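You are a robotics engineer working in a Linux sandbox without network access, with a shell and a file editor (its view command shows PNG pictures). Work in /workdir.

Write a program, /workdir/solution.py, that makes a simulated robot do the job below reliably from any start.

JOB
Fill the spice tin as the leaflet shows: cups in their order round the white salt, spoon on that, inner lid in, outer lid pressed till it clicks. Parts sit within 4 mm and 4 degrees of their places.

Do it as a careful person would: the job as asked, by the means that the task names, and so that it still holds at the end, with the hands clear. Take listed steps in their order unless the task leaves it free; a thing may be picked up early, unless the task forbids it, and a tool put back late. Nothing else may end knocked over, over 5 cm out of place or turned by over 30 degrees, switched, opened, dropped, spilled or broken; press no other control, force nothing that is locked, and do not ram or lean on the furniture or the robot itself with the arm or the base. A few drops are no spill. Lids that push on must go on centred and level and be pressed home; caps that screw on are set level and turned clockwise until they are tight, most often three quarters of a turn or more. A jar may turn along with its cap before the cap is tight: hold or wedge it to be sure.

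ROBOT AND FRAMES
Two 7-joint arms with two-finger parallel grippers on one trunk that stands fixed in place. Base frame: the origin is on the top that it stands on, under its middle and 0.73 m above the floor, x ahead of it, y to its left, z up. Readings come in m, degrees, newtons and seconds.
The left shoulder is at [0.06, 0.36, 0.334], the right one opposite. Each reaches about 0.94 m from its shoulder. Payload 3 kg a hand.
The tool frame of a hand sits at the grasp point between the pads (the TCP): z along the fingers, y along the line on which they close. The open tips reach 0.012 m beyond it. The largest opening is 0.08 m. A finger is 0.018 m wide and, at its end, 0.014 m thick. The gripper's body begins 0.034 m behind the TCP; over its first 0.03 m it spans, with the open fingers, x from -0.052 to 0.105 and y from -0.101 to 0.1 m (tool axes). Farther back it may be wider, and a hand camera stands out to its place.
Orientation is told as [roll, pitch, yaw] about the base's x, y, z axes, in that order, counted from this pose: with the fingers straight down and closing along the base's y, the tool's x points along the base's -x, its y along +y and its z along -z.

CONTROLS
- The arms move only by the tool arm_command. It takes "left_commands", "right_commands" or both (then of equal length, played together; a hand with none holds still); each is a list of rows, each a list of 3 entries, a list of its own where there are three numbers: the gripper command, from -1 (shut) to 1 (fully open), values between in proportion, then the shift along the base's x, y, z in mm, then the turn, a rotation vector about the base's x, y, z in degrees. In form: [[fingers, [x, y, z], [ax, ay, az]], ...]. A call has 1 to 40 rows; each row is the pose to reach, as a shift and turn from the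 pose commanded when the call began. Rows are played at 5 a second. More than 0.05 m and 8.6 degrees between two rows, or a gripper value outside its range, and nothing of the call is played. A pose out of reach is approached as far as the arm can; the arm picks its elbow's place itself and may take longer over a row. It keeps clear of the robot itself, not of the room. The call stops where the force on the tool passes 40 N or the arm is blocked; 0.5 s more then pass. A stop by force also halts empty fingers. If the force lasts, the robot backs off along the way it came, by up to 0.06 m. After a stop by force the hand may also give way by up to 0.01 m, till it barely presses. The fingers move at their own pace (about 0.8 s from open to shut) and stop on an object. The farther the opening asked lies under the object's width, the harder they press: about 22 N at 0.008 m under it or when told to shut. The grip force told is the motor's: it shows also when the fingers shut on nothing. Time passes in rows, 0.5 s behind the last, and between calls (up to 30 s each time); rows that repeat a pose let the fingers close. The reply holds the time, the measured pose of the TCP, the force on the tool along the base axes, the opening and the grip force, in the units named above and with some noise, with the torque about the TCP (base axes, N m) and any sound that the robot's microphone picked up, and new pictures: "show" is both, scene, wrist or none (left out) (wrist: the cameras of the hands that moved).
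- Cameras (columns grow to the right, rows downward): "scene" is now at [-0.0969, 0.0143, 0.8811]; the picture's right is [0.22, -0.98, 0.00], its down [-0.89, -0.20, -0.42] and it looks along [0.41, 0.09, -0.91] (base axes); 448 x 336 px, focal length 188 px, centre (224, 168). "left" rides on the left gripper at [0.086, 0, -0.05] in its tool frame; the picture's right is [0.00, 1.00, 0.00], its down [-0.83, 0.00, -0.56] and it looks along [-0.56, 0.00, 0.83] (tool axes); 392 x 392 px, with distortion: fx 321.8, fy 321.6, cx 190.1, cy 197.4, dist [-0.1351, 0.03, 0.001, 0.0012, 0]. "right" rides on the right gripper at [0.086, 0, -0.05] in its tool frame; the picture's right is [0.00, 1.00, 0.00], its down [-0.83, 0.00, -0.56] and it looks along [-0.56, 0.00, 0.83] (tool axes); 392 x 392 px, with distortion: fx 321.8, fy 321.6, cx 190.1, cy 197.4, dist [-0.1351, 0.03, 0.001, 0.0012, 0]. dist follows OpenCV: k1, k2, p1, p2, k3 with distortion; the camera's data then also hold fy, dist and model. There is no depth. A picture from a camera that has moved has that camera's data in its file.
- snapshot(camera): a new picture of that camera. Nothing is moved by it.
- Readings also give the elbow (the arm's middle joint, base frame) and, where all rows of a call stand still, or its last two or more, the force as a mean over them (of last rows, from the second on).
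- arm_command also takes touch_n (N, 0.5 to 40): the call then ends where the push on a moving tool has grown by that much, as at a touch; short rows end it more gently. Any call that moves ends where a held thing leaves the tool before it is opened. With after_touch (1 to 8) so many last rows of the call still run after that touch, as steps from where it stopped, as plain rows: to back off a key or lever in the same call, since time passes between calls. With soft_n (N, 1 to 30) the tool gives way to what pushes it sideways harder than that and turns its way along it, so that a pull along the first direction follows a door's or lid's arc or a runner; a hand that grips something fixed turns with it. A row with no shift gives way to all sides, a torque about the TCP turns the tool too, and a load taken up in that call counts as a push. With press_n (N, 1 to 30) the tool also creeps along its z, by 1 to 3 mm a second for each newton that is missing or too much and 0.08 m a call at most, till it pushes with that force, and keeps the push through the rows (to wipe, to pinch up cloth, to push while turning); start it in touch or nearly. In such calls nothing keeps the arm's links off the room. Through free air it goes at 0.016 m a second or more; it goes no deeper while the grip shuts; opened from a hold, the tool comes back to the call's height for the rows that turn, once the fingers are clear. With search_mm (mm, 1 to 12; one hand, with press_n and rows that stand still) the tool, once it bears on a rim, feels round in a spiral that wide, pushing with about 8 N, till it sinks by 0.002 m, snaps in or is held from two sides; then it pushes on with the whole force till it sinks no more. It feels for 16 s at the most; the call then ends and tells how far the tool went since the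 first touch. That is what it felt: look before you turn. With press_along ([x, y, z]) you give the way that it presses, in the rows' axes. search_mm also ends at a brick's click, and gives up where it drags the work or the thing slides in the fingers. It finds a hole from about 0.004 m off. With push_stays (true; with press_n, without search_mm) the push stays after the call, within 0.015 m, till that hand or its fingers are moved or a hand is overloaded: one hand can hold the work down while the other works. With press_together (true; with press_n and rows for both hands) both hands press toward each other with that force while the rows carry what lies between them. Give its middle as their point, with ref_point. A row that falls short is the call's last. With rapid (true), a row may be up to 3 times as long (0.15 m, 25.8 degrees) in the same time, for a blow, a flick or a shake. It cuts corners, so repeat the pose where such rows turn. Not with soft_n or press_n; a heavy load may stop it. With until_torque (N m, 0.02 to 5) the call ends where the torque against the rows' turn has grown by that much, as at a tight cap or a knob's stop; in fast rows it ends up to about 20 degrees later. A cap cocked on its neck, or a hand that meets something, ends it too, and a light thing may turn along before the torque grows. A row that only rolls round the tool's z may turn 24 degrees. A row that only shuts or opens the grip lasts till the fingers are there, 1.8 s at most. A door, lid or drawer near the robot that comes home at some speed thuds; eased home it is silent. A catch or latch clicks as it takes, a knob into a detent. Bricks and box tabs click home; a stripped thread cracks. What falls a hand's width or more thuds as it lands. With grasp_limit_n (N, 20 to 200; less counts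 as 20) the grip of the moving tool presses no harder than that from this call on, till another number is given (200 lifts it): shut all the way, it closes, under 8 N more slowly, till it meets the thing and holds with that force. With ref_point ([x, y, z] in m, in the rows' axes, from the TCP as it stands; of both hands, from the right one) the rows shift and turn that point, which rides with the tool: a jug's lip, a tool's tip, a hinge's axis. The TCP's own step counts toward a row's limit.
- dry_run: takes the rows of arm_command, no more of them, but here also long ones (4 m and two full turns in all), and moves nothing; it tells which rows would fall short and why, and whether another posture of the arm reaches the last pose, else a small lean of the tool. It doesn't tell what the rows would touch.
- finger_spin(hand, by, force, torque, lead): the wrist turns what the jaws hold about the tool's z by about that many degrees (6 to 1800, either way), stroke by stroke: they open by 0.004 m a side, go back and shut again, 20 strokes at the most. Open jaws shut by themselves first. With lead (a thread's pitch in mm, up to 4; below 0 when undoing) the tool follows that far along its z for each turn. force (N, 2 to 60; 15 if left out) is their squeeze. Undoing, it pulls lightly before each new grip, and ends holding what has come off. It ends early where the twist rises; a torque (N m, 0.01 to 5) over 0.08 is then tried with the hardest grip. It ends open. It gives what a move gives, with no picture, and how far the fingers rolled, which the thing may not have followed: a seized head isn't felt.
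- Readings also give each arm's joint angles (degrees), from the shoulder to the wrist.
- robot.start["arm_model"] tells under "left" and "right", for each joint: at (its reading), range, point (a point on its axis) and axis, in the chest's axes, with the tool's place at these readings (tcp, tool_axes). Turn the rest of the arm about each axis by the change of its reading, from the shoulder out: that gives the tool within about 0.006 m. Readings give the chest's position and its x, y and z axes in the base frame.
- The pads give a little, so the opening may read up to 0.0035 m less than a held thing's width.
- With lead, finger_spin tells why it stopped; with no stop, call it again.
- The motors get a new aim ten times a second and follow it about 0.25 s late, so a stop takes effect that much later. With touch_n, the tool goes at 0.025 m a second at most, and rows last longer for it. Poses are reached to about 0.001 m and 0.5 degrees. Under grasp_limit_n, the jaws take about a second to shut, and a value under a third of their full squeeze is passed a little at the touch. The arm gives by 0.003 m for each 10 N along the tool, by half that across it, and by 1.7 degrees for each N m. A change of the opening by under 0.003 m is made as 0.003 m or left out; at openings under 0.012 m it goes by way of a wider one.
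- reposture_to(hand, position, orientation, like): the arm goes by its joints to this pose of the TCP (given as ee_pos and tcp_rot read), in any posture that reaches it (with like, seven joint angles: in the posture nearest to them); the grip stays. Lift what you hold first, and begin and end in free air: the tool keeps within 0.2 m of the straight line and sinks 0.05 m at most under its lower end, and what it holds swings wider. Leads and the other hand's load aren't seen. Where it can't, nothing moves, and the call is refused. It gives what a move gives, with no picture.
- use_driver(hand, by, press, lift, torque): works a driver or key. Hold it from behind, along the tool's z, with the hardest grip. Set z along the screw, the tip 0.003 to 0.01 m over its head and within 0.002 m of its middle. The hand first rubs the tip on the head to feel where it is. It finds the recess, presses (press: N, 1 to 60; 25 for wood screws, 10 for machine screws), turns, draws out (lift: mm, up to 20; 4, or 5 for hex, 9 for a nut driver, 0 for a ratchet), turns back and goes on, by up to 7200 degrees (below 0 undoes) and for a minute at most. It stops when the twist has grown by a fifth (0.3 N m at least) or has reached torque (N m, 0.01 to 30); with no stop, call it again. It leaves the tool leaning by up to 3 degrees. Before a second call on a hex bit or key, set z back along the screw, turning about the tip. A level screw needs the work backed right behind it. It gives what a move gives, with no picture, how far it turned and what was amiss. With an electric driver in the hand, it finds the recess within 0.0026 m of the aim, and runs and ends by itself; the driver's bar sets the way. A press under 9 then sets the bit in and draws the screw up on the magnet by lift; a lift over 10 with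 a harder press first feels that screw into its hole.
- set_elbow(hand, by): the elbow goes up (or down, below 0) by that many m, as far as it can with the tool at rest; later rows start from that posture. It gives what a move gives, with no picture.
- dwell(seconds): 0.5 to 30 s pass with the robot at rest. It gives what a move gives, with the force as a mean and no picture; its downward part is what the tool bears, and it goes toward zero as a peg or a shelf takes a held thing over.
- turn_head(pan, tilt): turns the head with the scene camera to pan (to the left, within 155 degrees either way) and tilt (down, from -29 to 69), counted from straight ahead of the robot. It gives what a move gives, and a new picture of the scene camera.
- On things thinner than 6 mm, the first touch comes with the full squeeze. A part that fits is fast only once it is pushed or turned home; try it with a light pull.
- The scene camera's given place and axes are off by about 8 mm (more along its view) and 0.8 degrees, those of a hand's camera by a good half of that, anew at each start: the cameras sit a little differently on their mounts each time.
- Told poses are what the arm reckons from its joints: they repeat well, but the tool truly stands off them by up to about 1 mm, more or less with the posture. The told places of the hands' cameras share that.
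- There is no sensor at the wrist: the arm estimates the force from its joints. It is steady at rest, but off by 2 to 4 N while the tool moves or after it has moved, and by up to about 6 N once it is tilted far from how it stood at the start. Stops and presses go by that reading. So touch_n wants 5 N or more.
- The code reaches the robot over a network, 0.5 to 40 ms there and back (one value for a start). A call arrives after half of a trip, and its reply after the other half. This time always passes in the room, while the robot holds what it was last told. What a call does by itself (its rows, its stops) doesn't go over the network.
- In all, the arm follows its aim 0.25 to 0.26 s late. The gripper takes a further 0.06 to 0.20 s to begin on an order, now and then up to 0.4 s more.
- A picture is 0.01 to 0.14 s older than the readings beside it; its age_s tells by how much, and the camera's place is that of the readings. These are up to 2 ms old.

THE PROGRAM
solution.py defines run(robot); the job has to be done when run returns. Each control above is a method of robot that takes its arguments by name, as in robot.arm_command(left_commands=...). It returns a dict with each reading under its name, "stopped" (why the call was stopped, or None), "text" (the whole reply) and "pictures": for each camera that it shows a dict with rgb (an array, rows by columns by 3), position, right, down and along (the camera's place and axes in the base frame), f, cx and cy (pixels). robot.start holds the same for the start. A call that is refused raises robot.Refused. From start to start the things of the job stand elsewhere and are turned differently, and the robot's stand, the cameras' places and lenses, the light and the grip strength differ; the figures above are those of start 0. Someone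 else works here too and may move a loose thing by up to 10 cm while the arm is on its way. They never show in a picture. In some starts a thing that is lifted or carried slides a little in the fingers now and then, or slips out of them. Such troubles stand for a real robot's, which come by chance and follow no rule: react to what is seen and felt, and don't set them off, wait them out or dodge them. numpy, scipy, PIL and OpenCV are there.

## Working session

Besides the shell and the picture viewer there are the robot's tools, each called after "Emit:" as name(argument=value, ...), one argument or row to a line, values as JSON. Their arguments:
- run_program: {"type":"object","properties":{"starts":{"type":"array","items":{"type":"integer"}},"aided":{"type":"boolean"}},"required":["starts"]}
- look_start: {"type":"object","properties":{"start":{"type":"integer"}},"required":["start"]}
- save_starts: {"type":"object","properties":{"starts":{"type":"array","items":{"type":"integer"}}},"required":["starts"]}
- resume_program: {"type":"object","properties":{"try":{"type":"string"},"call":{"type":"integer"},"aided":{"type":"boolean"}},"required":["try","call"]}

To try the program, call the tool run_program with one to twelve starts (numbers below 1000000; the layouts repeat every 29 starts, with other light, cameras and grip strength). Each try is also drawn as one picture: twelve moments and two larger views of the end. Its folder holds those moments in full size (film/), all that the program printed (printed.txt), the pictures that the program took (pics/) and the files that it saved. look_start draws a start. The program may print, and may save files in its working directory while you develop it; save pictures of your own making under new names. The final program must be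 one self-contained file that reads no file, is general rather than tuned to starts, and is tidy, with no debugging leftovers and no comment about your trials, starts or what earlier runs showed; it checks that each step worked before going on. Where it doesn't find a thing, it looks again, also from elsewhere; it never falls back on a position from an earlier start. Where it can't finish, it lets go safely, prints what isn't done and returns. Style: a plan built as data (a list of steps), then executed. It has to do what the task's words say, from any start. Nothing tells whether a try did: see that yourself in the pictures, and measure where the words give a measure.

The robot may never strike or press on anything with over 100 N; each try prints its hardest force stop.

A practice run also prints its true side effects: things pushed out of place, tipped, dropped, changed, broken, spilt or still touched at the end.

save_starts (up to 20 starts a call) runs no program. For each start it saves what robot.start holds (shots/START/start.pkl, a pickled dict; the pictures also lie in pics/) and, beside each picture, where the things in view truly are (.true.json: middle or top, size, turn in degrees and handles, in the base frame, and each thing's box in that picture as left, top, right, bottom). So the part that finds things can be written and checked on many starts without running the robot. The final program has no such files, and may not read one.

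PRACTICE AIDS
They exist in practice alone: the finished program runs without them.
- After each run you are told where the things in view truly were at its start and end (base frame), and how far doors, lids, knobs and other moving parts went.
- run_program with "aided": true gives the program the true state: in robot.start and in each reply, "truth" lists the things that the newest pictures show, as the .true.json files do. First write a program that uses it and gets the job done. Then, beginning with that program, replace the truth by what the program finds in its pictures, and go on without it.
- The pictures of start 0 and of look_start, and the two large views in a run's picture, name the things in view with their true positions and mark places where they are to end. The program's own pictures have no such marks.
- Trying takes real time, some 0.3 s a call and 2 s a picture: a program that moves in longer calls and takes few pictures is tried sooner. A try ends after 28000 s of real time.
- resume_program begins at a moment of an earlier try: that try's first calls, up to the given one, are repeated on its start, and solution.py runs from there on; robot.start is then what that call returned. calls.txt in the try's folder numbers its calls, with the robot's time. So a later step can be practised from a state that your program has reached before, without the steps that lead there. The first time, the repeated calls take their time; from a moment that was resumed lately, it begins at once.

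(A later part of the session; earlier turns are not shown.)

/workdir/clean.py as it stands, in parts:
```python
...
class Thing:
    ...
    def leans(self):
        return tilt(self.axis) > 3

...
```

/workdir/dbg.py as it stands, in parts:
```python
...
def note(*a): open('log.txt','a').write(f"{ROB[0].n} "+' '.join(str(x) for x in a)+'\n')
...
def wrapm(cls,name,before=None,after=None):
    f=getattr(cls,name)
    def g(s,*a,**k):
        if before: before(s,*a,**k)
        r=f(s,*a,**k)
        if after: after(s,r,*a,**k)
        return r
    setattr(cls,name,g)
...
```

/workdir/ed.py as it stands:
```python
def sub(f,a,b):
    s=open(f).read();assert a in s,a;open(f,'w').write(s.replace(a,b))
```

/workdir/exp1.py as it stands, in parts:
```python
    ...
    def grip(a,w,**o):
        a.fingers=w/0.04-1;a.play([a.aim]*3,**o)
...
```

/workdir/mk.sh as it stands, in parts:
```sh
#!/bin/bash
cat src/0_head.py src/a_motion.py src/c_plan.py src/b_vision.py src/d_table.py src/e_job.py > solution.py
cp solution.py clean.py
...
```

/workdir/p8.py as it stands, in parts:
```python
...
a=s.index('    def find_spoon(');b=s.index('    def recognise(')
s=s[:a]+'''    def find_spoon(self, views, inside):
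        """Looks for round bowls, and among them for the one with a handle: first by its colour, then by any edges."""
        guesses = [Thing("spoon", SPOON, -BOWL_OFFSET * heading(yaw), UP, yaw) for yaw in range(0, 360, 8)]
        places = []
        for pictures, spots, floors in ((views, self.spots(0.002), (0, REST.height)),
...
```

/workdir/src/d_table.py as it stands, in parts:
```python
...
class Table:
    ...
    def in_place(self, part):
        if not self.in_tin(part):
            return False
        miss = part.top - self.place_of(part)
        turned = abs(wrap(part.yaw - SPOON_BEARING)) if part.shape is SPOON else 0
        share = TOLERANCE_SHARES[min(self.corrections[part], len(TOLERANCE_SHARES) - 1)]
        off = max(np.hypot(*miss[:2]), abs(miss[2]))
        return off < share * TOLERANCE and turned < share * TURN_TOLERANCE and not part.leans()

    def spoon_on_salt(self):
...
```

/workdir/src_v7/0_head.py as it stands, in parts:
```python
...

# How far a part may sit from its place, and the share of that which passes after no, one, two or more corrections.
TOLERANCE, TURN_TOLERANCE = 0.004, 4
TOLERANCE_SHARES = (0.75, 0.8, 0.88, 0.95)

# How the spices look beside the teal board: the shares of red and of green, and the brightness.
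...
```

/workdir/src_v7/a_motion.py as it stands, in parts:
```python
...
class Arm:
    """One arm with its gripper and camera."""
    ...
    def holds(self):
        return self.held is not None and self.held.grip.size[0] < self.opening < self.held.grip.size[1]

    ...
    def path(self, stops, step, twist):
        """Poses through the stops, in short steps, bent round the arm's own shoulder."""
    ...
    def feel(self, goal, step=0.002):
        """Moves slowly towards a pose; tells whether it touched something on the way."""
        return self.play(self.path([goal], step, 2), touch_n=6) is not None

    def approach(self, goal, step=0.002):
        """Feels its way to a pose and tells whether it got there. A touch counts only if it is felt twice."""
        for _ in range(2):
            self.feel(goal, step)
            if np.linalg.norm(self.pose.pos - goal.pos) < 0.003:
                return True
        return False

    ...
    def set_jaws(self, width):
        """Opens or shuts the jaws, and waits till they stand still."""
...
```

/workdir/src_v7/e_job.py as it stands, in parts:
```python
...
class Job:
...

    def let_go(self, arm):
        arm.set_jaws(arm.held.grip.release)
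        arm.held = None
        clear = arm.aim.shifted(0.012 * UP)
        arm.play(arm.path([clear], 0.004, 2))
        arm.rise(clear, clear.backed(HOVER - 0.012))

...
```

```bash
cd /workdir; cp clean.py solution.py; ls -d runs/06*
```

```text
runs/060_start133
runs/060_start134
runs/060_start135
runs/060_start136
runs/060_start137
runs/060_start138
runs/060_start139
runs/060_start140
runs/060_start141
runs/060_start142
runs/060_start143
runs/060_start144
runs/061_start134
runs/062_start136
runs/063_start136
```

```bash
cd /workdir; cat > peek.py <<'E'
def run(robot):
    print(" | ".join(l for l in robot.start["text"].split("\n") if not l.startswith(("right","chest","head"))))
    r=robot.snapshot(camera="left")
E
cp peek.py solution.py
```

```text
(no output)
```

Emit:
resume_program(
  try="060_start136",
  call=265,
)

```text
start 136: the program ran to its end; ended at 423 s after 1 calls; force stops 0; side effects: db nigella is still touched; picture: runs/064_start136/film.png
truly, at the start (base frame, m): spice tin middle [0.408, -0.097, 0.047], turned -2.0 degrees; salt cup middle [0.149, 0.172, 0.028], turned -79.0 degrees; turmeric cup middle [0.145, 0.018, 0.027], turned 150.0 degrees; nigella cup middle [0.432, 0.284, 0.027], turned -66.0 degrees; chilli cup middle [0.352, 0.099, 0.031], turned 54.0 degrees; fennel cup middle [0.425, 0.193, 0.031], turned -103.0 degrees; rock salt cup middle [0.509, 0.188, 0.031], turned 146.0 degrees; cumin cup middle [0.204, -0.071, 0.031], turned -41.0 degrees; spice spoon middle [0.25, 0.208, 0.025], turned -91.0 degrees; inner lid middle [0.438, -0.311, 0.023], turned -91.0 degrees; glass-topped lid middle [0.26, -0.402, 0.031], turned -91.0 degrees; spice tin leaflet middle [0.646, -0.12, 0.133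], turned -90.0 degrees; red towel middle [0.271, 0.378, 0.025], its own corners [[0.364, 0.306, 0.001], [0.257, 0.398, 0.001], [0.221, 0.312, 0.001], [0.351, 0.423, 0.001]], 21% lying open; teal styling board middle [0.347, -0.118, 0.006], turned -91.0 degrees
truly, at the end (base frame, m): spice tin middle [0.408, -0.097, 0.047], turned -2.0 degrees; salt cup middle [0.409, -0.097, 0.035], turned -49.0 degrees; turmeric cup middle [0.465, -0.097, 0.035], turned -161.0 degrees; nigella cup middle [0.231, 0.038, 0.031], turned -88.0 degrees; cumin cup middle [0.204, -0.071, 0.031], turned -41.0 degrees; inner lid middle [0.438, -0.311, 0.023], turned -91.0 degrees; glass-topped lid middle [0.26, -0.402, 0.031], turned -91.0 degrees; teal styling board middle [0.347, -0.118, 0.006], turned -91.0 degrees; red towel middle [0.271, 0.378, 0.025], its own corners [[0.364, 0.306, 0.001], [0.257, 0.398, 0.001], [0.221, 0.312, 0.001], [0.351, 0.423, 0.001]], 21% lying open; spice tin leaflet middle [0.646, -0.12, 0.133], turned -90.0 degrees
time: 423.4 | left_ee_pos: [0.2318, 0.0394, 0.0496] | left_tcp_rot: [-0.4, 21.9, -106.5] | left_force: [-1.8, -0.2, -2.6] | left_ft_torque: [0.12, -0.31, -0.11] | left_opening: 0.0532 | left_grip_force: 31.8 | left_joint angles: [49.8, 15.2, 14.1, 148.8, -30.5, 37.4, -14.7] | left_elbow: [0.148, 0.2249, 0.618] | left joints allow a turn about the tool's z of: [210.0, -140.0] | stopped in row 4 (left hand): the force on the tool changed by as much as was asked; the commanded pose now lies on the row's line, as far along as the tool got
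```

Emit:
resume_program(
  try="060_start136",
  call=268,
)

```text
start 136: the program ran to its end; ended at 427 s after 1 calls; force stops 0; side effects: none; picture: runs/065_start136/film.png
truly, at the start (base frame, m): spice tin middle [0.408, -0.097, 0.047], turned -2.0 degrees; salt cup middle [0.149, 0.172, 0.028], turned -79.0 degrees; turmeric cup middle [0.145, 0.018, 0.027], turned 150.0 degrees; nigella cup middle [0.432, 0.284, 0.027], turned -66.0 degrees; chilli cup middle [0.352, 0.099, 0.031], turned 54.0 degrees; fennel cup middle [0.425, 0.193, 0.031], turned -103.0 degrees; rock salt cup middle [0.509, 0.188, 0.031], turned 146.0 degrees; cumin cup middle [0.204, -0.071, 0.031], turned -41.0 degrees; spice spoon middle [0.25, 0.208, 0.025], turned -91.0 degrees; inner lid middle [0.438, -0.311, 0.023], turned -91.0 degrees; glass-topped lid middle [0.26, -0.402, 0.031], turned -91.0 degrees; spice tin leaflet middle [0.646, -0.12, 0.133], turned -90.0 degrees; red towel middle [0.271, 0.378, 0.025], its own corners [[0.364, 0.306, 0.001], [0.257, 0.398, 0.001], [0.221, 0.312, 0.001], [0.351, 0.423, 0.001]], 21% lying open; teal styling board middle [0.347, -0.118, 0.006], turned -91.0 degrees
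truly, at the end (base frame, m): spice tin middle [0.408, -0.097, 0.047], turned -2.0 degrees; salt cup middle [0.409, -0.097, 0.035], turned -49.0 degrees; turmeric cup middle [0.465, -0.097, 0.035], turned -161.0 degrees; nigella cup middle [0.231, 0.038, 0.031], turned -88.0 degrees; chilli cup middle [0.352, 0.099, 0.031], turned 54.0 degrees; cumin cup middle [0.204, -0.071, 0.031], turned -41.0 degrees; inner lid middle [0.438, -0.311, 0.023], turned -91.0 degrees; glass-topped lid middle [0.26, -0.402, 0.031], turned -91.0 degrees; teal styling board middle [0.347, -0.118, 0.006], turned -91.0 degrees; red towel middle [0.271, 0.378, 0.025], its own corners [[0.364, 0.306, 0.001], [0.257, 0.398, 0.001], [0.221, 0.312, 0.001], [0.351, 0.423, 0.001]], 21% lying open; spice tin leaflet middle [0.646, -0.12, 0.133], turned -90.0 degrees
time: 426.9 | left_ee_pos: [0.2316, 0.0396, 0.0617] | left_tcp_rot: [-0.4, 21.9, -106.6] | left_force: [0.5, -1.2, -3.8] | left_ft_torque: [0.34, -0.02, -0.06] | left_opening: 0.0683 | left_grip_force: 0.0 | left_joint angles: [49.4, 12.9, 14.9, 149.4, -28.7, 38.8, -16.3] | left_elbow: [0.14, 0.2339, 0.624] | left joints allow a turn about the tool's z of: [200.0, -140.0]
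```

```bash
cd /workdir; cp clean.py solution.py; tail -n 4 runs/06[2-5]*/calls.txt; python3 - <<'E'
import glob,cv2,numpy as np
ims=[cv2.imread(sorted(glob.glob(f'runs/{r}_start136/pics/*_left.png'))[-1]) for r in ('062','063','064','065')]
cv2.imwrite('/tmp/o.png',np.hstack(ims))
E
```

```text
==> runs/062_start136/calls.txt <==
257 409.8 s arm_command
258 411.5 s arm_command
259 412.3 s arm_command
260 412.3 s snapshot

==> runs/063_start136/calls.txt <==
261 413.6 s arm_command
262 417.6 s arm_command
263 420.7 s arm_command
264 420.7 s snapshot

==> runs/064_start136/calls.txt <==
263 420.7 s arm_command
264 422.1 s arm_command
265 423.4 s arm_command
266 423.4 s snapshot

==> runs/065_start136/calls.txt <==
266 424.9 s arm_command
267 425.6 s arm_command
268 426.9 s arm_command
269 426.9 s snapshot
```

View /tmp/o.png

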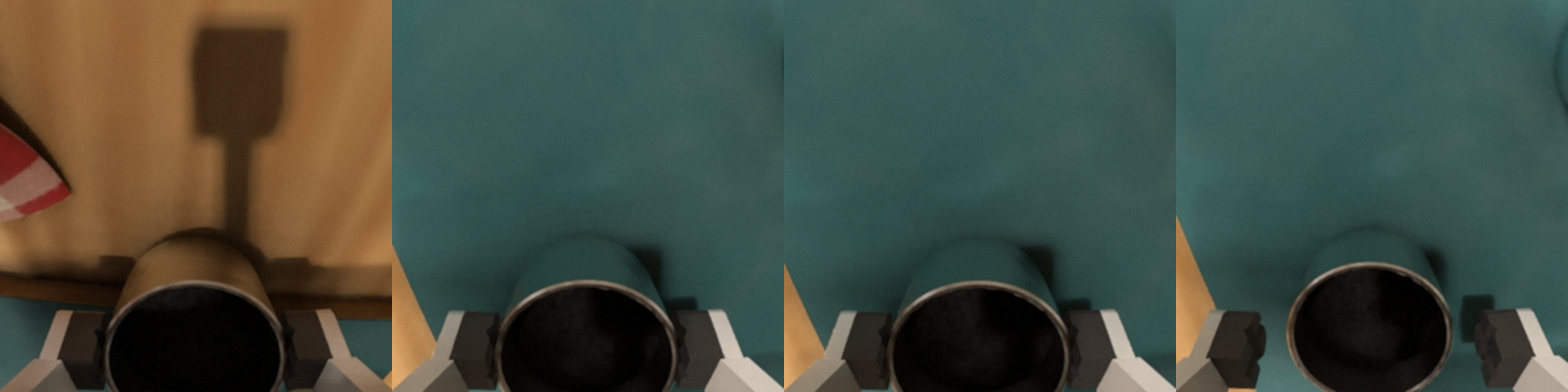

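```bash
cd /workdir; grep -n "feel(\|TOLERANCE" src/*.py; cat > p10.py <<'E'
from ed import sub
sub('src/a_motion.py','''        """Moves slowly towards a pose; tells whether it touched something on the way."""
        return self.play(self.path([goal], step, 2), touch_n=6) is not None
''','''        """Moves slowly towards a pose, till it touches something."""
        self.play(self.path([goal], step, 2), touch_n=6)
''')
sub('src/a_motion.py','''            self.feel(goal, step)
            if np.linalg''','''            self.feel(goal, step)
            if self.held and not self.holds():
                break
            if np.linalg''')
sub('src/e_job.py','''    def let_go(self, arm):
        arm.set_jaws(arm.held.grip.release)
''','''    def let_go(self, arm):
        """Frees the part and rises. Shut jaws open only a little, or they might take a cup from inside."""
        arm.set_jaws(min(arm.held.grip.release, arm.opening + 0.014))
''')
sub('src/0_head.py','''# How far a part may sit from its place, and the share of that which passes after no, one, two or more corrections.
TOLERANCE, TURN_TOLERANCE = 0.004, 4
TOLERANCE_SHARES = (0.75, 0.8, 0.88, 0.95)
''','''# A part may sit 4 mm and 4 degrees from its place. What passes as measured after no, one, two or more corrections:
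TOLERANCES = [(0.0030, 2.5), (0.0032, 2.5), (0.0035, 2.5), (0.0038, 3.3)]
''')
sub('src/d_table.py','''        share = TOLERANCE_SHARES[min(self.corrections[part], len(TOLERANCE_SHARES) - 1)]
        off = max(np.hypot(*miss[:2]), abs(miss[2]))
        return off < share * TOLERANCE and turned < share * TURN_TOLERANCE and not part.leans()
''','''        most_off, most_turned = TOLERANCES[min(self.corrections[part], len(TOLERANCES) - 1)]
        return max(np.hypot(*miss[:2]), abs(miss[2])) < most_off and turned < most_turned and not part.leans()
''')
E
python3 p10.py
cat > inj.py <<'E'


# ---- practice only: emulate slips at random moments of a hold
import random
RNG=random.Random();INJ=dict(n=0,at=None,rows=0)
_play=Arm.play
def play(a,poses,**o):
    moving=np.linalg.norm(poses[-1].pos-a.aim.pos)>0.004
    if a.held and moving and INJ['at'] is not None and a.holds():
        k=INJ['at']-INJ['rows'];INJ['rows']+=len(poses)
        if k<len(poses):
            INJ['at']=None;INJ['n']+=1
            why=_play(a,poses[:max(k,1)],**o)
            if why: return why
            g=a.held.grip;w=a.width
            note('INJECT',a.held.part.name,sys._getframe(1).f_code.co_name,sys._getframe(2).f_code.co_name,(1000*a.pose.pos).round(),'size',g.size)
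            a.width=g.release;_play(a,[a.aim]*3);a.width=w;_play(a,[a.aim]*3)
            return 'the held thing left the tool'
    return _play(a,poses,**o)
Arm.play=play
def arm_inj(s,r,p,m):
    INJ['rows']=0
    INJ['at']=RNG.randint(3,45) if INJ['n']<2 and RNG.random()<0.17 else None
wrapm(Job,'take',after=arm_inj)
E
cat dbg.py inj.py > dbg2.py; ./mk.sh dbg2.py
```

```text
src/0_head.py:27:TOLERANCE, TURN_TOLERANCE = 0.004, 4
src/0_head.py:28:TOLERANCE_SHARES = (0.75, 0.8, 0.88, 0.95)
src/a_motion.py:224:    def feel(self, goal, step=0.002):
src/a_motion.py:231:            self.feel(goal, step)
src/d_table.py:28:        share = TOLERANCE_SHARES[min(self.corrections[part], len(TOLERANCE_SHARES) - 1)]
src/d_table.py:30:        return off < share * TOLERANCE and turned < share * TURN_TOLERANCE and not part.leans()
src/e_job.py:263:            arm.feel(goal.shifted(-0.006 * UP), 0.001)
src/e_job.py:384:                    arm.feel(origin.shifted(0.01 * UP), 0.005)
src/e_job.py:386:                arm.feel(arm.aim.at(at_height(arm.aim.pos, 0.012)))
```

Emit:
run_program(
  starts=[136,145,146,147,148,149,150,151],
  aided=true,
)

```text
start 136: the program ran to its end; ended at 976 s after 622 calls; force stops 0; side effects: none; picture: runs/066_start136/film.png
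truly, at the start (base frame, m): spice tin middle [0.408, -0.097, 0.047], turned -2.0 degrees; salt cup middle [0.149, 0.172, 0.028], turned -79.0 degrees; turmeric cup middle [0.145, 0.018, 0.027], turned 150.0 degrees; nigella cup middle [0.432, 0.284, 0.027], turned -66.0 degrees; chilli cup middle [0.352, 0.099, 0.031], turned 54.0 degrees; fennel cup middle [0.425, 0.193, 0.031], turned -103.0 degrees; rock salt cup middle [0.509, 0.188, 0.031], turned 146.0 degrees; cumin cup middle [0.204, -0.071, 0.031], turned -41.0 degrees; spice spoon middle [0.25, 0.208, 0.025], turned -91.0 degrees; inner lid middle [0.438, -0.311, 0.023], turned -91.0 degrees; glass-topped lid middle [0.26, -0.402, 0.031], turned -91.0 degrees; spice tin leaflet middle [0.646, -0.12, 0.133], turned -90.0 degrees; red towel middle [0.271, 0.378, 0.025], its own corners [[0.364, 0.306, 0.001], [0.257, 0.398, 0.001], [0.221, 0.312, 0.001], [0.351, 0.423, 0.001]], 21% lying open; teal styling board middle [0.347, -0.118, 0.006], turned -91.0 degrees
truly, at the end (base frame, m): spice tin middle [0.408, -0.096, 0.047], turned -2.0 degrees; salt cup middle [0.41, -0.097, 0.035], turned 180.0 degrees; turmeric cup middle [0.466, -0.097, 0.035], turned -153.0 degrees; nigella cup middle [0.437, -0.146, 0.035], turned -69.0 degrees; chilli cup middle [0.379, -0.145, 0.035], turned -24.0 degrees; fennel cup middle [0.353, -0.095, 0.035], turned -77.0 degrees; rock salt cup middle [0.381, -0.047, 0.035], turned 135.0 degrees; cumin cup middle [0.436, -0.049, 0.035], turned -105.0 degrees; spice spoon middle [0.409, -0.096, 0.041], turned -91.0 degrees; inner lid middle [0.408, -0.096, 0.065], turned -83.0 degrees; glass-topped lid middle [0.408, -0.096, 0.091], turned -41.0 degrees; red towel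 middle [0.271, 0.378, 0.025], its own corners [[0.364, 0.306, 0.001], [0.257, 0.398, 0.001], [0.221, 0.312, 0.001], [0.351, 0.423, 0.001]], 21% lying open
Trouble: the salt is not in the fingers
Trouble: the turmeric is not where it was
Trouble: the left arm did not get through: the held thing left the tool
Trouble: the left arm did not get through: stopped in row 6 (left hand): the held thing left the tool; the commanded pose is now the measured one
The tin is filled and closed.

start 145: the program ran to its end; ended at 635 s after 393 calls; force stops 0; side effects: none; picture: runs/066_start145/film.png
truly, at the start (base frame, m): spice tin middle [0.346, 0.08, 0.047], turned -90.0 degrees; salt cup middle [0.501, 0.394, 0.031], turned 127.0 degrees; turmeric cup middle [0.198, 0.274, 0.031], turned -130.0 degrees; nigella cup middle [0.332, 0.425, 0.031], turned 52.0 degrees; chilli cup middle [0.49, 0.167, 0.031], turned -26.0 degrees; fennel cup middle [0.189, 0.366, 0.031], turned 54.0 degrees; rock salt cup middle [0.191, 0.068, 0.031], turned 35.0 degrees; cumin cup middle [0.341, 0.315, 0.031], turned -90.0 degrees; inner lid middle [0.443, -0.112, 0.023], turned -90.0 degrees; glass-topped lid middle [0.207, -0.162, 0.031], turned -149.0 degrees; red towel middle [0.271, 0.578, 0.025], its own corners [[0.364, 0.506, 0.001], [0.257, 0.598, 0.001], [0.221, 0.512, 0.001], [0.352, 0.622, 0.001]], 21% lying open
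truly, at the end (base frame, m): spice tin middle [0.345, 0.081, 0.047], turned -90.0 degrees; salt cup middle [0.346, 0.08, 0.035], turned 79.0 degrees; turmeric cup middle [0.402, 0.081, 0.035], turned -142.0 degrees; nigella cup middle [0.374, 0.031, 0.035], turned -21.0 degrees; chilli cup middle [0.318, 0.032, 0.035], turned -136.0 degrees; fennel cup middle [0.29, 0.08, 0.035], turned 66.0 degrees; rock salt cup middle [0.317, 0.129, 0.035], turned -4.0 degrees; cumin cup middle [0.373, 0.129, 0.035], turned 159.0 degrees; spice spoon middle [0.345, 0.081, 0.041], turned -90.0 degrees; inner lid middle [0.346, 0.081, 0.065], turned -83.0 degrees; glass-topped lid middle [0.345, 0.081, 0.091], turned -120.0 degrees; red towel middle [0.271, 0.578, 0.025], its own corners [[0.364, 0.506, 0.001], [0.257, 0.598, 0.001], [0.221, 0.512, 0.001], [0.352, 0.622, 0.001]], 21% lying open
The tin is filled and closed.

start 146: the program ran to its end; ended at 754 s after 488 calls; force stops 0; side effects: none; picture: runs/066_start146/film.png
truly, at the start (base frame, m): spice tin middle [0.346, -0.12, 0.047], turned -90.0 degrees; salt cup middle [0.176, 0.04, 0.031], turned -25.0 degrees; turmeric cup middle [0.146, -0.057, 0.027], turned -114.0 degrees; nigella cup middle [0.513, 0.203, 0.031], turned 75.0 degrees; chilli cup middle [0.332, 0.021, 0.031], turned 78.0 degrees; fennel cup middle [0.251, 0.115, 0.031], turned -90.0 degrees; rock salt cup middle [0.351, 0.129, 0.031], turned 165.0 degrees; cumin cup middle [0.166, 0.166, 0.031], turned -37.0 degrees; inner lid middle [0.443, -0.312, 0.023], turned -90.0 degrees; glass-topped lid middle [0.266, -0.405, 0.031], turned -90.0 degrees; spice tin leaflet middle [0.648, -0.122, 0.133], turned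 -90.0 degrees; red towel middle [0.271, 0.378, 0.025], its own corners [[0.364, 0.306, 0.001], [0.257, 0.398, 0.001], [0.221, 0.312, 0.001], [0.351, 0.423, 0.001]], 21% lying open
truly, at the end (base frame, m): spice tin middle [0.346, -0.12, 0.047], turned -90.0 degrees; salt cup middle [0.348, -0.121, 0.035], turned -18.0 degrees; turmeric cup middle [0.404, -0.12, 0.035], turned -55.0 degrees; nigella cup middle [0.375, -0.168, 0.035], turned 78.0 degrees; chilli cup middle [0.319, -0.169, 0.035], turned 24.0 degrees; fennel cup middle [0.29, -0.119, 0.035], turned -38.0 degrees; rock salt cup middle [0.318, -0.071, 0.035], turned 143.0 degrees; cumin cup middle [0.375, -0.07, 0.035], turned -96.0 degrees; spice spoon middle [0.348, -0.119, 0.041], turned -92.0 degrees; inner lid middle [0.348, -0.119, 0.065], turned -57.0 degrees; glass-topped lid middle [0.346, -0.12, 0.091], turned -37.0 degrees; red towel middle [0.271, 0.378, 0.025], its own corners [[0.364, 0.306, 0.001], [0.257, 0.398, 0.001], [0.221, 0.312, 0.001], [0.351, 0.423, 0.001]], 21% lying open
Trouble: the left arm did not get through: stopped in row 9 (left hand): the held thing left the tool; the commanded pose is now the measured one
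Trouble: the left arm did not get through: the held thing left the tool
The tin is filled and closed.

start 147: the program ran to its end; ended at 678 s after 424 calls; force stops 0; side effects: none; picture: runs/066_start147/film.png
truly, at the start (base frame, m): spice tin middle [0.359, -0.139, 0.047], turned -6.0 degrees; salt cup middle [0.177, 0.124, 0.031], turned -169.0 degrees; turmeric cup middle [0.295, 0.064, 0.031], turned -137.0 degrees; nigella cup middle [0.319, 0.185, 0.031], turned 118.0 degrees; chilli cup middle [0.435, 0.011, 0.031], turned -91.0 degrees; fennel cup middle [0.158, 0.026, 0.031], turned 52.0 degrees; rock salt cup middle [0.207, -0.122, 0.031], turned 67.0 degrees; cumin cup middle [0.518, 0.173, 0.031], turned -10.0 degrees; spice spoon middle [0.247, 0.188, 0.025], turned -91.0 degrees; inner lid middle [0.433, -0.331, 0.023], turned -91.0 degrees; glass-topped lid middle [0.255, -0.422, 0.031], turned -91.0 degrees; spice tin leaflet middle [0.647, -0.134, 0.133], turned -90.0 degrees; teal styling board middle [0.343, -0.138, 0.006], turned -91.0 degrees
truly, at the end (base frame, m): spice tin middle [0.36, -0.139, 0.047], turned -6.0 degrees; salt cup middle [0.359, -0.14, 0.035], turned 150.0 degrees; turmeric cup middle [0.416, -0.139, 0.035], turned -86.0 degrees; nigella cup middle [0.387, -0.188, 0.035], turned 92.0 degrees; chilli cup middle [0.331, -0.188, 0.035], turned -123.0 degrees; fennel cup middle [0.303, -0.139, 0.035], turned 125.0 degrees; rock salt cup middle [0.331, -0.09, 0.035], turned 51.0 degrees; cumin cup middle [0.387, -0.09, 0.035], turned -108.0 degrees; spice spoon middle [0.359, -0.138, 0.041], turned -90.0 degrees; inner lid middle [0.361, -0.136, 0.065], turned -44.0 degrees; glass-topped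 lid middle [0.36, -0.139, 0.091], turned -40.0 degrees; red towel middle [0.271, 0.378, 0.025], its own corners [[0.364, 0.306, 0.001], [0.257, 0.398, 0.001], [0.221, 0.312, 0.001], [0.351, 0.423, 0.001]], 21% lying open
Trouble: the outer lid is not where it was
The tin is filled and closed.

start 148: the program ran to its end; ended at 817 s after 514 calls; force stops 0; side effects: none; picture: runs/066_start148/film.png
truly, at the start (base frame, m): spice tin middle [0.346, 0.08, 0.047], turned -90.0 degrees; salt cup middle [0.459, 0.46, 0.031], turned -41.0 degrees; turmeric cup middle [0.291, 0.314, 0.031], turned 27.0 degrees; nigella cup middle [0.165, 0.283, 0.031], turned 16.0 degrees; chilli cup middle [0.497, 0.15, 0.031], turned -159.0 degrees; fennel cup middle [0.377, 0.48, 0.028], turned 95.0 degrees; rock salt cup middle [0.397, 0.345, 0.031], turned -176.0 degrees; cumin cup middle [0.525, 0.363, 0.031], turned -138.0 degrees; inner lid middle [0.443, -0.112, 0.023], turned -90.0 degrees; glass-topped lid middle [0.204, -0.145, 0.031], turned 94.0 degrees; red towel middle [0.271, 0.578, 0.025], its own corners [[0.364, 0.506, 0.001], [0.257, 0.598, 0.001], [0.221, 0.512, 0.001], [0.352, 0.622, 0.001]], 21% lying open
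truly, at the end (base frame, m): spice tin middle [0.346, 0.08, 0.047], turned -90.0 degrees; salt cup middle [0.346, 0.079, 0.035], turned -102.0 degrees; turmeric cup middle [0.403, 0.08, 0.035], turned 40.0 degrees; nigella cup middle [0.375, 0.031, 0.035], turned 16.0 degrees; chilli cup middle [0.318, 0.031, 0.035], turned 93.0 degrees; fennel cup middle [0.292, 0.081, 0.035], turned 154.0 degrees; rock salt cup middle [0.319, 0.128, 0.035], turned 127.0 degrees; cumin cup middle [0.376, 0.127, 0.035], turned 102.0 degrees; spice spoon middle [0.345, 0.082, 0.041], turned -92.0 degrees; inner lid middle [0.348, 0.08, 0.065], turned -83.0 degrees; glass-topped lid middle [0.346, 0.08, 0.091], turned 124.0 degrees; red towel middle [0.271, 0.578, 0.025], its own corners [[0.364, 0.506, 0.001], [0.257, 0.598, 0.001], [0.221, 0.512, 0.001], [0.352, 0.622, 0.001]], 21% lying open
Trouble: the left arm did not get through: the held thing left the tool
Trouble: the fennel is not in the fingers
The tin is filled and closed.

start 149: the program ran to its end; ended at 2844 s after 2269 calls; force stops 0; side effects: none; picture: runs/066_start149/film.png
truly, at the start (base frame, m): spice tin middle [0.308, -0.103, 0.047], turned 87.0 degrees; salt cup middle [0.419, 0.224, 0.031], turned -136.0 degrees; turmeric cup middle [0.205, 0.065, 0.031], turned -67.0 degrees; nigella cup middle [0.514, 0.192, 0.031], turned 174.0 degrees; chilli cup middle [0.501, -0.096, 0.031], turned 18.0 degrees; fennel cup middle [0.148, 0.166, 0.027], turned 14.0 degrees; rock salt cup middle [0.411, 0.116, 0.031], turned -172.0 degrees; cumin cup middle [0.321, 0.154, 0.031], turned -144.0 degrees; inner lid middle [0.443, -0.312, 0.023], turned -90.0 degrees; glass-topped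 lid middle [0.225, -0.495, 0.028], turned 96.0 degrees; spice tin leaflet middle [0.646, -0.12, 0.133], turned -90.0 degrees
truly, at the end (base frame, m): spice tin middle [0.308, -0.103, 0.047], turned 87.0 degrees; salt cup middle [0.309, -0.103, 0.035], turned -178.0 degrees; turmeric cup middle [0.366, -0.106, 0.035], turned -1.0 degrees; nigella cup middle [0.358, -0.118, 0.073], turned 141.0 degrees; chilli cup middle [0.281, -0.152, 0.035], turned -72.0 degrees; fennel cup middle [0.252, -0.104, 0.035], turned 94.0 degrees; rock salt cup middle [0.282, -0.054, 0.035], turned 165.0 degrees; cumin cup middle [0.338, -0.054, 0.035], turned 134.0 degrees; inner lid middle [0.443, -0.312, 0.023], turned -90.0 degrees; glass-topped lid middle [0.225, -0.495, 0.028], turned 96.0 degrees; red towel middle [0.271, 0.378, 0.025], its own corners [[0.364, 0.306, 0.001], [0.257, 0.398, 0.001], [0.221, 0.312, 0.001], [0.352, 0.422, 0.001]], 21% lying open
Trouble: the left arm did not get through: the held thing left the tool
Trouble: the left arm did not get through: stopped in row 13 (left hand): the held thing left the tool; the commanded pose is now the measured one
Trouble: the hand did not get to the nigella
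Trouble: the hand did not get to the nigella
Trouble: the rock salt is not in the fingers
Trouble: the turmeric was not found
Trouble: the turmeric was not found
Trouble: the turmeric was not found
Trouble: the turmeric was not found
Trouble: the turmeric was not found
Trouble: the turmeric was not found
Trouble: the turmeric was not found
Trouble: the turmeric was not found
Trouble: the turmeric was not found
Trouble: the turmeric was not found
Trouble: the turmeric was not found
Trouble: the turmeric was not found
Not done: turmeric, nigella, spoon, inner lid, outer lid

start 150: the program ran to its end; ended at 1232 s after 826 calls; force stops 0; side effects: none; picture: runs/066_start150/film.png
truly, at the start (base frame, m): spice tin middle [0.333, 0.096, 0.047], turned -18.0 degrees; salt cup middle [0.433, 0.484, 0.027], turned -75.0 degrees; turmeric cup middle [0.149, 0.156, 0.028], turned -40.0 degrees; nigella cup middle [0.341, 0.4, 0.031], turned -90.0 degrees; chilli cup middle [0.492, 0.071, 0.031], turned 110.0 degrees; fennel cup middle [0.28, 0.301, 0.031], turned 141.0 degrees; rock salt cup middle [0.482, 0.371, 0.031], turned -29.0 degrees; cumin cup middle [0.516, 0.451, 0.031], turned -170.0 degrees; inner lid middle [0.443, -0.112, 0.023], turned -90.0 degrees; glass-topped lid middle [0.222, -0.132, 0.031], turned 86.0 degrees; spice tin leaflet middle [0.646, 0.08, 0.133], turned -90.0 degrees; teal styling board middle [0.351, 0.08, 0.006], turned -90.0 degrees; red towel middle [0.271, 0.578, 0.025], its own corners [[0.364, 0.506, 0.001], [0.257, 0.598, 0.001], [0.221, 0.512, 0.001], [0.352, 0.622, 0.001]], 21% lying open
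truly, at the end (base frame, m): spice tin middle [0.332, 0.091, 0.047], turned -18.0 degrees; salt cup middle [0.333, 0.091, 0.035], turned -116.0 degrees; turmeric cup middle [0.387, 0.091, 0.035], turned 31.0 degrees; nigella cup middle [0.361, 0.041, 0.035], turned -144.0 degrees; chilli cup middle [0.304, 0.041, 0.035], turned 23.0 degrees; fennel cup middle [0.277, 0.092, 0.035], turned 140.0 degrees; rock salt cup middle [0.482, 0.371, 0.031], turned -29.0 degrees; cumin cup middle [0.516, 0.451, 0.031], turned -170.0 degrees; inner lid middle [0.443, -0.112, 0.023], turned -90.0 degrees; glass-topped lid middle [0.222, -0.132, 0.031], turned 86.0 degrees; red towel middle [0.271, 0.578, 0.025], its own corners [[0.364, 0.506, 0.001], [0.257, 0.598, 0.001], [0.221, 0.512, 0.001], [0.352, 0.622, 0.001]], 21% lying open
Trouble: the left arm did not get through: stopped in row 4 (left hand): the held thing left the tool; the commanded pose is now the measured one
Trouble: the turmeric lies otherwise than it seemed
Trouble: the turmeric lies otherwise than it seemed
Trouble: the turmeric lies otherwise than it seemed
Trouble: the turmeric lies otherwise than it seemed
Trouble: the left arm did not get through: stopped in row 19 (left hand): the held thing left the tool; the commanded pose is now the measured one
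Trouble: the hand did not get to the turmeric
Trouble: the hand did not get to the turmeric
Trouble: the hand did not get to the turmeric
Trouble: the turmeric is not where it was
Trouble: the hand did not get to the turmeric
Trouble: the hand did not get to the turmeric
Trouble: the hand did not get to the turmeric
Trouble: the turmeric is not in the fingers
Not done: rock salt, cumin, spoon, inner lid, outer lid

start 151: the program ran to its end; ended at 927 s after 623 calls; force stops 0; side effects: none; picture: runs/066_start151/film.png
truly, at the start (base frame, m): spice tin middle [0.336, 0.078, 0.047], turned -91.0 degrees; salt cup middle [0.417, 0.456, 0.031], turned -43.0 degrees; turmeric cup middle [0.194, 0.143, 0.031], turned 38.0 degrees; nigella cup middle [0.161, 0.256, 0.031], turned 42.0 degrees; chilli cup middle [0.493, 0.3, 0.031], turned 151.0 degrees; rock salt cup middle [0.528, 0.391, 0.031], turned 20.0 degrees; cumin cup middle [0.334, 0.314, 0.031], turned -91.0 degrees; inner lid middle [0.431, -0.115, 0.023], turned -91.0 degrees; glass-topped lid middle [0.235, -0.29, 0.031], turned 86.0 degrees; red towel middle [0.271, 0.578, 0.025], its own corners [[0.364, 0.506, 0.001], [0.257, 0.598, 0.001], [0.221, 0.512, 0.001], [0.352, 0.622, 0.001]], 21% lying open
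truly, at the end (base frame, m): spice tin middle [0.336, 0.079, 0.047], turned -91.0 degrees; salt cup middle [0.337, 0.078, 0.035], turned -104.0 degrees; turmeric cup middle [0.394, 0.08, 0.035], turned 113.0 degrees; nigella cup middle [0.366, 0.03, 0.035], turned 22.0 degrees; chilli cup middle [0.309, 0.03, 0.035], turned 41.0 degrees; fennel cup middle [0.281, 0.079, 0.035], turned -11.0 degrees; rock salt cup middle [0.309, 0.128, 0.035], turned -44.0 degrees; cumin cup middle [0.366, 0.127, 0.035], turned 160.0 degrees; spice spoon middle [0.337, 0.08, 0.041], turned -90.0 degrees; inner lid middle [0.336, 0.078, 0.065], turned -84.0 degrees; glass-topped lid middle [0.336, 0.079, 0.091], turned 122.0 degrees; red towel middle [0.271, 0.578, 0.025], its own corners [[0.364, 0.506, 0.001], [0.257, 0.598, 0.001], [0.221, 0.512, 0.001], [0.352, 0.622, 0.001]], 21% lying open
Trouble: the nigella is not where it was
Trouble: the left arm did not get through: the held thing left the tool
Trouble: the left arm did not get through: the held thing left the tool
The tin is filled and closed.
```

```bash
cd /workdir; cp clean.py solution.py; grep -h INJECT runs/066*/log.txt | cut -c1-110; echo; grep -vE "^[0-9]+     (board|spoon|inner|outer)" runs/066_start149/log.txt | sed -n 10,100p | cut -c1-150
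```

```text
80 INJECT salt feel approach [407. -98. 108.] size (0.017, 0.021)
333 INJECT rock salt move carry [437.  61. 133.] size (0.017, 0.021)
167 INJECT nigella move carry [447.  27. 133.] size (0.017, 0.021)
104 INJECT turmeric move carry [406. 101. 136.] size (0.017, 0.021)
319 INJECT fennel feel approach [292.  80. 134.] size (0.017, 0.021)
107 INJECT nigella move carry [ 356. -114.  136.] size (0.017, 0.021)
772 INJECT rock salt feel approach [281. -56. 107.] size (0.017, 0.021)
661 INJECT turmeric feel approach [388.  93.  81.] size (0.017, 0.021)
350 INJECT turmeric move carry [394.  78. 140.] size (0.017, 0.021)
456 INJECT spoon move carry [322. 416.  91.] size (0.038, 0.047)

45     cumin [320.9, 155.3, 50.0] t0@0
48 TAKE salt left yaw -21 lean 0 size (0.017, 0.021)
50   sight salt [419.3, 224.7, 50.0] t0@0 [ 1.  -0.6  0. ]
52   sight salt [419.1, 224.0, 50.0] t0@0 [-0.3 -0.6  0. ]
62   down -0.2 o 0.0189
70   inspect salt[0.  1.2]
73 TAKE turmeric left yaw -64 lean 0 size (0.017, 0.021)
75   sight turmeric [205.0, 64.9, 50.0] t0@0 [ 0.2 -1.   0. ]
77   sight turmeric [204.8, 65.1, 50.0] t0@0 [-0.2  0.2  0. ]
87   down 0.2 o 0.0186
95   inspect salt[0.3 1. ] turm[-0.2  1. ]
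97 TAKE nigella left yaw -20 lean 0 size (0.017, 0.021)
99   sight nigella [514.4, 192.5, 50.0] t0@0 [ 0.5 -1.3  0. ]
101   sight nigella [514.2, 192.2, 50.0] t0@0 [-0.2 -0.3  0. ]
107 INJECT nigella move carry [ 356. -114.  136.] size (0.017, 0.021)
109 TROUBLE the left arm did not get through: the held thing left the tool
115 SURVEY
152   tin left [308.4, -102.5, 82.0] t0@0 [ 3.6  3.9 -4.1  0.4  0.3  0. ]
192   tin left [308.4, -102.6, 82.0] t0@0 [ 3.   3.3 -3.8  0.3  0.4  0.1]
232   tin left [308.5, -102.7, 82.0] t0@0 [ 3.3  3.9 -3.8  0.4  0.3  0.3]
235     tin [308.5, -102.7, 82.0] t0@0
235     salt [308.4, -102.0, 54.0] t0@0
235     turmeric None
235     nigella [358.0, -121.0, 62.5] t32@-129
235     chilli [501.3, -94.3, 50.0] t0@0
235     fennel [140.4, 166.6, 45.0] t20@-175
235     rock salt [411.0, 117.7, 50.0] t0@0
235     cumin [320.8, 155.5, 50.0] t0@0
237 TAKE chilli left yaw -31 lean 0 size (0.017, 0.021)
239   sight chilli [501.2, -95.8, 50.0] t0@0 [-0.1 -1.5  0. ]
241   sight chilli [500.8, -96.2, 50.0] t0@0 [-0.4 -0.4  0. ]
251   down -0.1 o 0.0186
259   inspect salt[-0.1  1.1] nige[17.9 36.4] NOT DONE chil[0.5 0.9]
261 TAKE fennel left yaw -37 lean 38 size (0.048, 0.058)
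263   sight fennel [139.9, 165.6, 46.2] t28@173 [-0.6 -1.1  1.2]
265   sight fennel [139.0, 165.1, 45.9] t26@-173 [-0.9 -0.5 -0.2]
271 TROUBLE the left arm did not get through: stopped in row 13 (left hand): the held thing left the tool; the commanded pose is now the measured one
277 SURVEY
314   tin left [308.5, -102.6, 82.0] t0@0 [ 4.   3.3 -3.8  0.3  0.2  0.1]
354   tin left [308.3, -102.6, 82.0] t0@0 [ 3.6  3.3 -3.9  0.3  0.3 -0. ]
394   tin left [308.6, -102.7, 82.0] t0@0 [ 3.7  3.6 -4.1  0.3  0.3  0.2]
397     tin [308.6, -102.7, 82.0] t0@0
397     salt [308.4, -102.0, 54.0] t0@0
397     turmeric None
397     nigella [359.7, -118.7, 54.0] t0@0
397     chilli [281.0, -151.4, 54.0] t0@0
397     fennel [314.4, 43.1, 50.0] t0@0
397     rock salt [411.5, 117.0, 50.0] t0@0
397     cumin [321.4, 154.9, 50.0] t0@0
399 TAKE nigella left yaw -17 lean 0 size (0.017, 0.021)
440 TROUBLE the hand did not get to the nigella
445 SURVEY
482   tin left [308.6, -102.8, 82.0] t0@0 [ 3.7  4.  -3.4  0.5  0.3  0.1]
522   tin left [308.4, -102.9, 82.0] t0@0 [ 3.   3.3 -3.8  0.3  0.4  0.2]
562   tin left [308.7, -102.7, 82.0] t0@0 [ 4.5  3.1 -3.7  0.2  0.1  0.3]
565     tin [308.7, -102.7, 82.0] t0@0
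565     salt [308.8, -102.1, 54.0] t0@0
565     turmeric None
565     nigella [361.8, -119.1, 54.0] t0@0
565     chilli [281.3, -151.4, 54.0] t0@0
565     fennel [313.8, 43.3, 50.0] t0@0
565     rock salt [410.9, 117.2, 50.0] t0@0
565     cumin [320.8, 155.1, 50.0] t0@0
567 TAKE nigella left yaw -17 lean 0 size (0.017, 0.021)
608 TROUBLE the hand did not get to the nigella
613 SURVEY
650   tin left [308.6, -103.0, 82.0] t0@0 [ 3.8  3.  -3.6  0.2  0.2  0.3]
690   tin left [308.8, -102.9, 82.0] t0@0 [ 3.7  3.2 -4.1  0.2  0.2  0.3]
730   tin left [308.7, -102.8, 82.0] t0@0 [ 3.1  3.1 -4.   0.2  0.5  0. ]
733     tin [308.7, -102.8, 82.0] t0@0
733     salt [308.6, -102.1, 54.0] t0@0
733     turmeric None
733     nigella [362.8, -124.0, 62.6] t37@99
733     chilli [280.9, -151.4, 54.0] t0@0
733     fennel [314.3, 43.0, 50.0] t0@0
733     rock salt [411.3, 116.7, 50.0] t0@0
733     cumin [321.4, 154.8, 50.0] t0@0
735 TAKE fennel left yaw -66 lean 0 size (0.017, 0.021)
737   sight fennel [314.0, 42.7, 50.0] t0@0 [-0.3 -0.3  0. ]
739   sight fennel [313.7, 42.6, 50.0] t0@0 [-0.4 -0.2  0. ]
749   down 0.0 o 0.0192
757   inspect salt[0.3 1.1] nige[26.2 24.6] NOT DONE chil[0.9 0.6] fenn[ 0.2 -0.4]
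759 TAKE rock salt left yaw -35 lean 0 size (0.017, 0.021)
761   sight rock salt [410.8, 116.5, 50.0] t0@0 [-0.5 -0.2  0. ]
763   sight rock salt [410.7, 116.0, 50.0] t0@0 [-0.1 -0.5  0. ]
772 INJECT rock salt feel approach [281. -56. 107.] size (0.017, 0.021)
774 TROUBLE the rock salt is not in the fingers
780 SURVEY
817   tin left [308.0, -103.2, 82.0] t0@0 [ 3.3  1.8 -5.1 -0.1  0.3 -0.1]
857   tin left [307.7, -103.2, 82.0] t0@0 [ 3.9  2.3 -5.3  0.   0.1  0. ]
897   tin left [308.8, -103.0, 82.0] t0@0 [ 3.6  3.6 -4.1  0.3  0.3  0.2]
```

```bash
cd /workdir; grep -vE "^[0-9]+     (board|spoon|inner|outer|nige|chil|fenn|rock|cumi|tin)|  tin left" runs/066_start150/log.txt | cut -c1-130 | head -120
```

```text
0 SURVEY
44     salt [433.1, 493.8, 45.7] t24@85
44     turmeric [143.1, 157.4, 45.6] t23@-177
47 TAKE salt left yaw 80 lean -22 size (0.048, 0.058)
49   sight salt [433.0, 492.1, 45.1] t21@91 [-0.1 -1.6 -0.6]
51   sight salt [433.1, 491.9, 45.0] t20@90 [ 0.1 -0.2 -0.1]
59   down 1.1 o 0.0523
65   sight salt [407.9, 326.7, 50.0] t0@0 [-0.2 -0.   0. ]
68 TAKE salt left yaw -5 lean 0 size (0.017, 0.021)
70   sight salt [407.5, 326.8, 50.0] t0@0 [-0.4  0.1  0. ]
72   sight salt [407.6, 326.8, 50.0] t0@0 [ 0.1 -0.   0. ]
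82   down 0.1 o 0.0192
90   inspect salt[0.1 0.2]
93 TAKE turmeric left yaw -38 lean 38 size (0.048, 0.058)
95   sight turmeric [143.4, 155.1, 43.4] t14@-113 [ 0.3 -2.2 -2.2]
97   sight turmeric [139.5, 155.9, 46.1] t27@-174 [-3.9  0.8  2.7]
102 TROUBLE the left arm did not get through: stopped in row 4 (left hand): the held thing left the tool; the commanded pose is no
108 SURVEY
148     salt [333.9, 97.0, 54.0] t0@0
148     turmeric [141.6, 161.1, 45.1] t21@-177
151 TAKE turmeric left yaw -38 lean 38 size (0.048, 0.058)
153   sight turmeric [144.6, 159.2, 38.0] t0@0 [ 3.  -1.9 -7.1]
153 TROUBLE the turmeric lies otherwise than it seemed
160 TAKE turmeric left yaw -52 lean 22 size (0.048, 0.058)
162   sight turmeric [142.7, 157.8, 38.0] t0@0 [-1.9 -1.4  0. ]
164   sight turmeric [138.6, 159.3, 45.5] t23@177 [-4.1  1.5  7.5]
164 TROUBLE the turmeric lies otherwise than it seemed
171 TAKE turmeric left yaw -54 lean 38 size (0.048, 0.058)
173   sight turmeric [143.6, 159.3, 38.0] t0@0 [ 5.   0.  -7.5]
173 TROUBLE the turmeric lies otherwise than it seemed
181 TAKE turmeric left yaw -52 lean 22 size (0.048, 0.058)
183   sight turmeric [142.9, 157.1, 38.0] t0@0 [-0.7 -2.3  0. ]
185   sight turmeric [138.5, 159.2, 45.5] t23@177 [-4.4  2.1  7.5]
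185 TROUBLE the turmeric lies otherwise than it seemed
192 TAKE turmeric left yaw -54 lean 38 size (0.048, 0.058)
194   sight turmeric [138.4, 158.6, 45.9] t25@180 [-0.2 -0.6  0.4]
196   sight turmeric [138.0, 158.9, 45.5] t23@-177 [-0.4  0.3 -0.4]
202 TROUBLE the left arm did not get through: stopped in row 19 (left hand): the held thing left the tool; the commanded pose is n
208 SURVEY
249     salt [334.2, 97.1, 54.0] t0@0
249     turmeric [358.2, 219.1, 50.0] t0@0
251 TAKE turmeric left yaw -100 lean 0 size (0.017, 0.021)
253   sight turmeric [357.6, 221.1, 50.0] t0@0 [-0.6  2.   0. ]
255   sight turmeric [357.2, 222.5, 50.0] t0@0 [-0.5  1.4  0. ]
257 TROUBLE the hand did not get to the turmeric
262 SURVEY
303     salt [333.8, 95.1, 54.0] t0@0
303     turmeric [360.4, 215.7, 50.0] t0@0
305 TAKE turmeric left yaw -101 lean 0 size (0.017, 0.021)
307   sight turmeric [359.5, 217.9, 50.0] t0@0 [-0.9  2.2  0. ]
309   sight turmeric [359.2, 219.7, 50.0] t0@0 [-0.3  1.8  0. ]
311 TROUBLE the hand did not get to the turmeric
316 SURVEY
357     salt [333.7, 95.1, 54.0] t0@0
357     turmeric [359.9, 215.9, 50.0] t0@0
359 TAKE turmeric left yaw -101 lean 0 size (0.017, 0.021)
361   sight turmeric [359.8, 217.1, 50.0] t0@0 [-0.1  1.2  0. ]
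363   sight turmeric [359.9, 219.7, 50.0] t0@0 [0.1 2.6 0. ]
365 TROUBLE the hand did not get to the turmeric
370 SURVEY
411     salt [333.8, 94.8, 54.0] t0@0
411     turmeric [361.9, 216.3, 50.0] t0@0
413 TAKE turmeric left yaw -100 lean 0 size (0.017, 0.021)
415   sight turmeric [359.1, 215.6, 50.0] t0@0 [-2.8 -0.7  0. ]
417   sight turmeric None 
417 TROUBLE the turmeric is not where it was
422 SURVEY
463     salt [333.4, 94.6, 54.0] t0@0
463     turmeric [359.4, 214.7, 50.0] t0@0
465 TAKE turmeric left yaw -101 lean 0 size (0.017, 0.021)
467   sight turmeric [359.8, 215.9, 50.0] t0@0 [0.4 1.2 0. ]
469   sight turmeric [359.3, 218.5, 50.0] t0@0 [-0.5  2.6  0. ]
471 TROUBLE the hand did not get to the turmeric
476 SURVEY
517     salt [333.7, 93.8, 54.0] t0@0
517     turmeric [359.6, 214.1, 50.0] t0@0
519 TAKE turmeric left yaw -101 lean 0 size (0.017, 0.021)
521   sight turmeric [359.5, 214.4, 50.0] t0@0 [-0.1  0.3  0. ]
523   sight turmeric [360.2, 219.3, 50.0] t0@0 [0.7 4.9 0. ]
525 TROUBLE the hand did not get to the turmeric
530 SURVEY
571     salt [333.8, 93.6, 54.0] t0@0
571     turmeric [361.9, 214.8, 50.0] t0@0
573 TAKE turmeric left yaw -101 lean 0 size (0.017, 0.021)
575   sight turmeric [359.8, 214.0, 50.0] t0@0 [-2.  -0.8  0. ]
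577   sight turmeric [359.5, 217.0, 50.0] t0@0 [-0.3  3.   0. ]
579 TROUBLE the hand did not get to the turmeric
584 SURVEY
625     salt [333.3, 92.9, 54.0] t0@0
625     turmeric [360.2, 218.7, 58.4] t30@83
627 TAKE turmeric left yaw -100 lean 31 size (0.048, 0.058)
629   sight turmeric [359.5, 217.6, 58.0] t26@84 [-0.7 -1.1 -0.4]
631   sight turmeric [359.4, 218.5, 58.4] t30@83 [-0.1  0.8  0.4]
639   down 1.5 o 0.0528
645   sight turmeric [432.9, 270.3, 50.0] t0@0 [-0.9 -1.   0. ]
648 TAKE turmeric left yaw 1 lean 0 size (0.017, 0.021)
650   sight turmeric [432.4, 270.2, 50.0] t0@0 [-0.5 -0.1  0. ]
652   sight turmeric [432.7, 270.0, 50.0] t0@0 [ 0.3 -0.2  0. ]
661 INJECT turmeric feel approach [388.  93.  81.] size (0.017, 0.021)
663 TROUBLE the turmeric is not in the fingers
671 SURVEY
711     salt [332.5, 92.3, 54.0] t0@0
711     turmeric [386.4, 91.8, 54.0] t0@0
714 TAKE nigella left yaw 8 lean 11 size (0.048, 0.058)
716   sight nigella [339.9, 400.4, 50.0] t0@0 [-1.5 -1.5  0. ]
718   sight nigella [339.5, 400.1, 50.0] t0@0 [-0.4 -0.3  0. ]
726   down -0.2 o 0.0528
732   sight nigella [409.2, 271.2, 50.0] t0@0 [0.5 0.6 0. ]
734 TAKE nigella left yaw 16 lean 0 size (0.017, 0.021)
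736   sight nigella [409.2, 271.2, 50.0] t0@0 [0. 0. 0.]
738   sight nigella [409.2, 271.1, 50.0] t0@0 [-0.1 -0.1  0. ]
748   down 0.0 o 0.019
756   inspect salt[-0.4  0.6] turm[-2.8  0.2] nige[-0.3 -0.3]
759 TAKE chilli left yaw -33 lean 0 size (0.017, 0.021)
761   sight chilli [491.1, 72.1, 50.0] t0@0 [-2.3 -1.5  0. ]
763   sight chilli [490.7, 72.3, 50.0] t0@0 [-0.4  0.2  0. ]
773   down 0.1 o 0.0192
781   inspect salt[-0.3  0.6] turm[-2.8  0.1] nige[-0.4 -0.3] chil[-0.6 -0.5]
783 TAKE fennel left yaw -15 lean 22 size (0.048, 0.058)
785   sight fennel [279.2, 301.6, 50.0] t0@0 [-1.4 -0.8  0. ]
```

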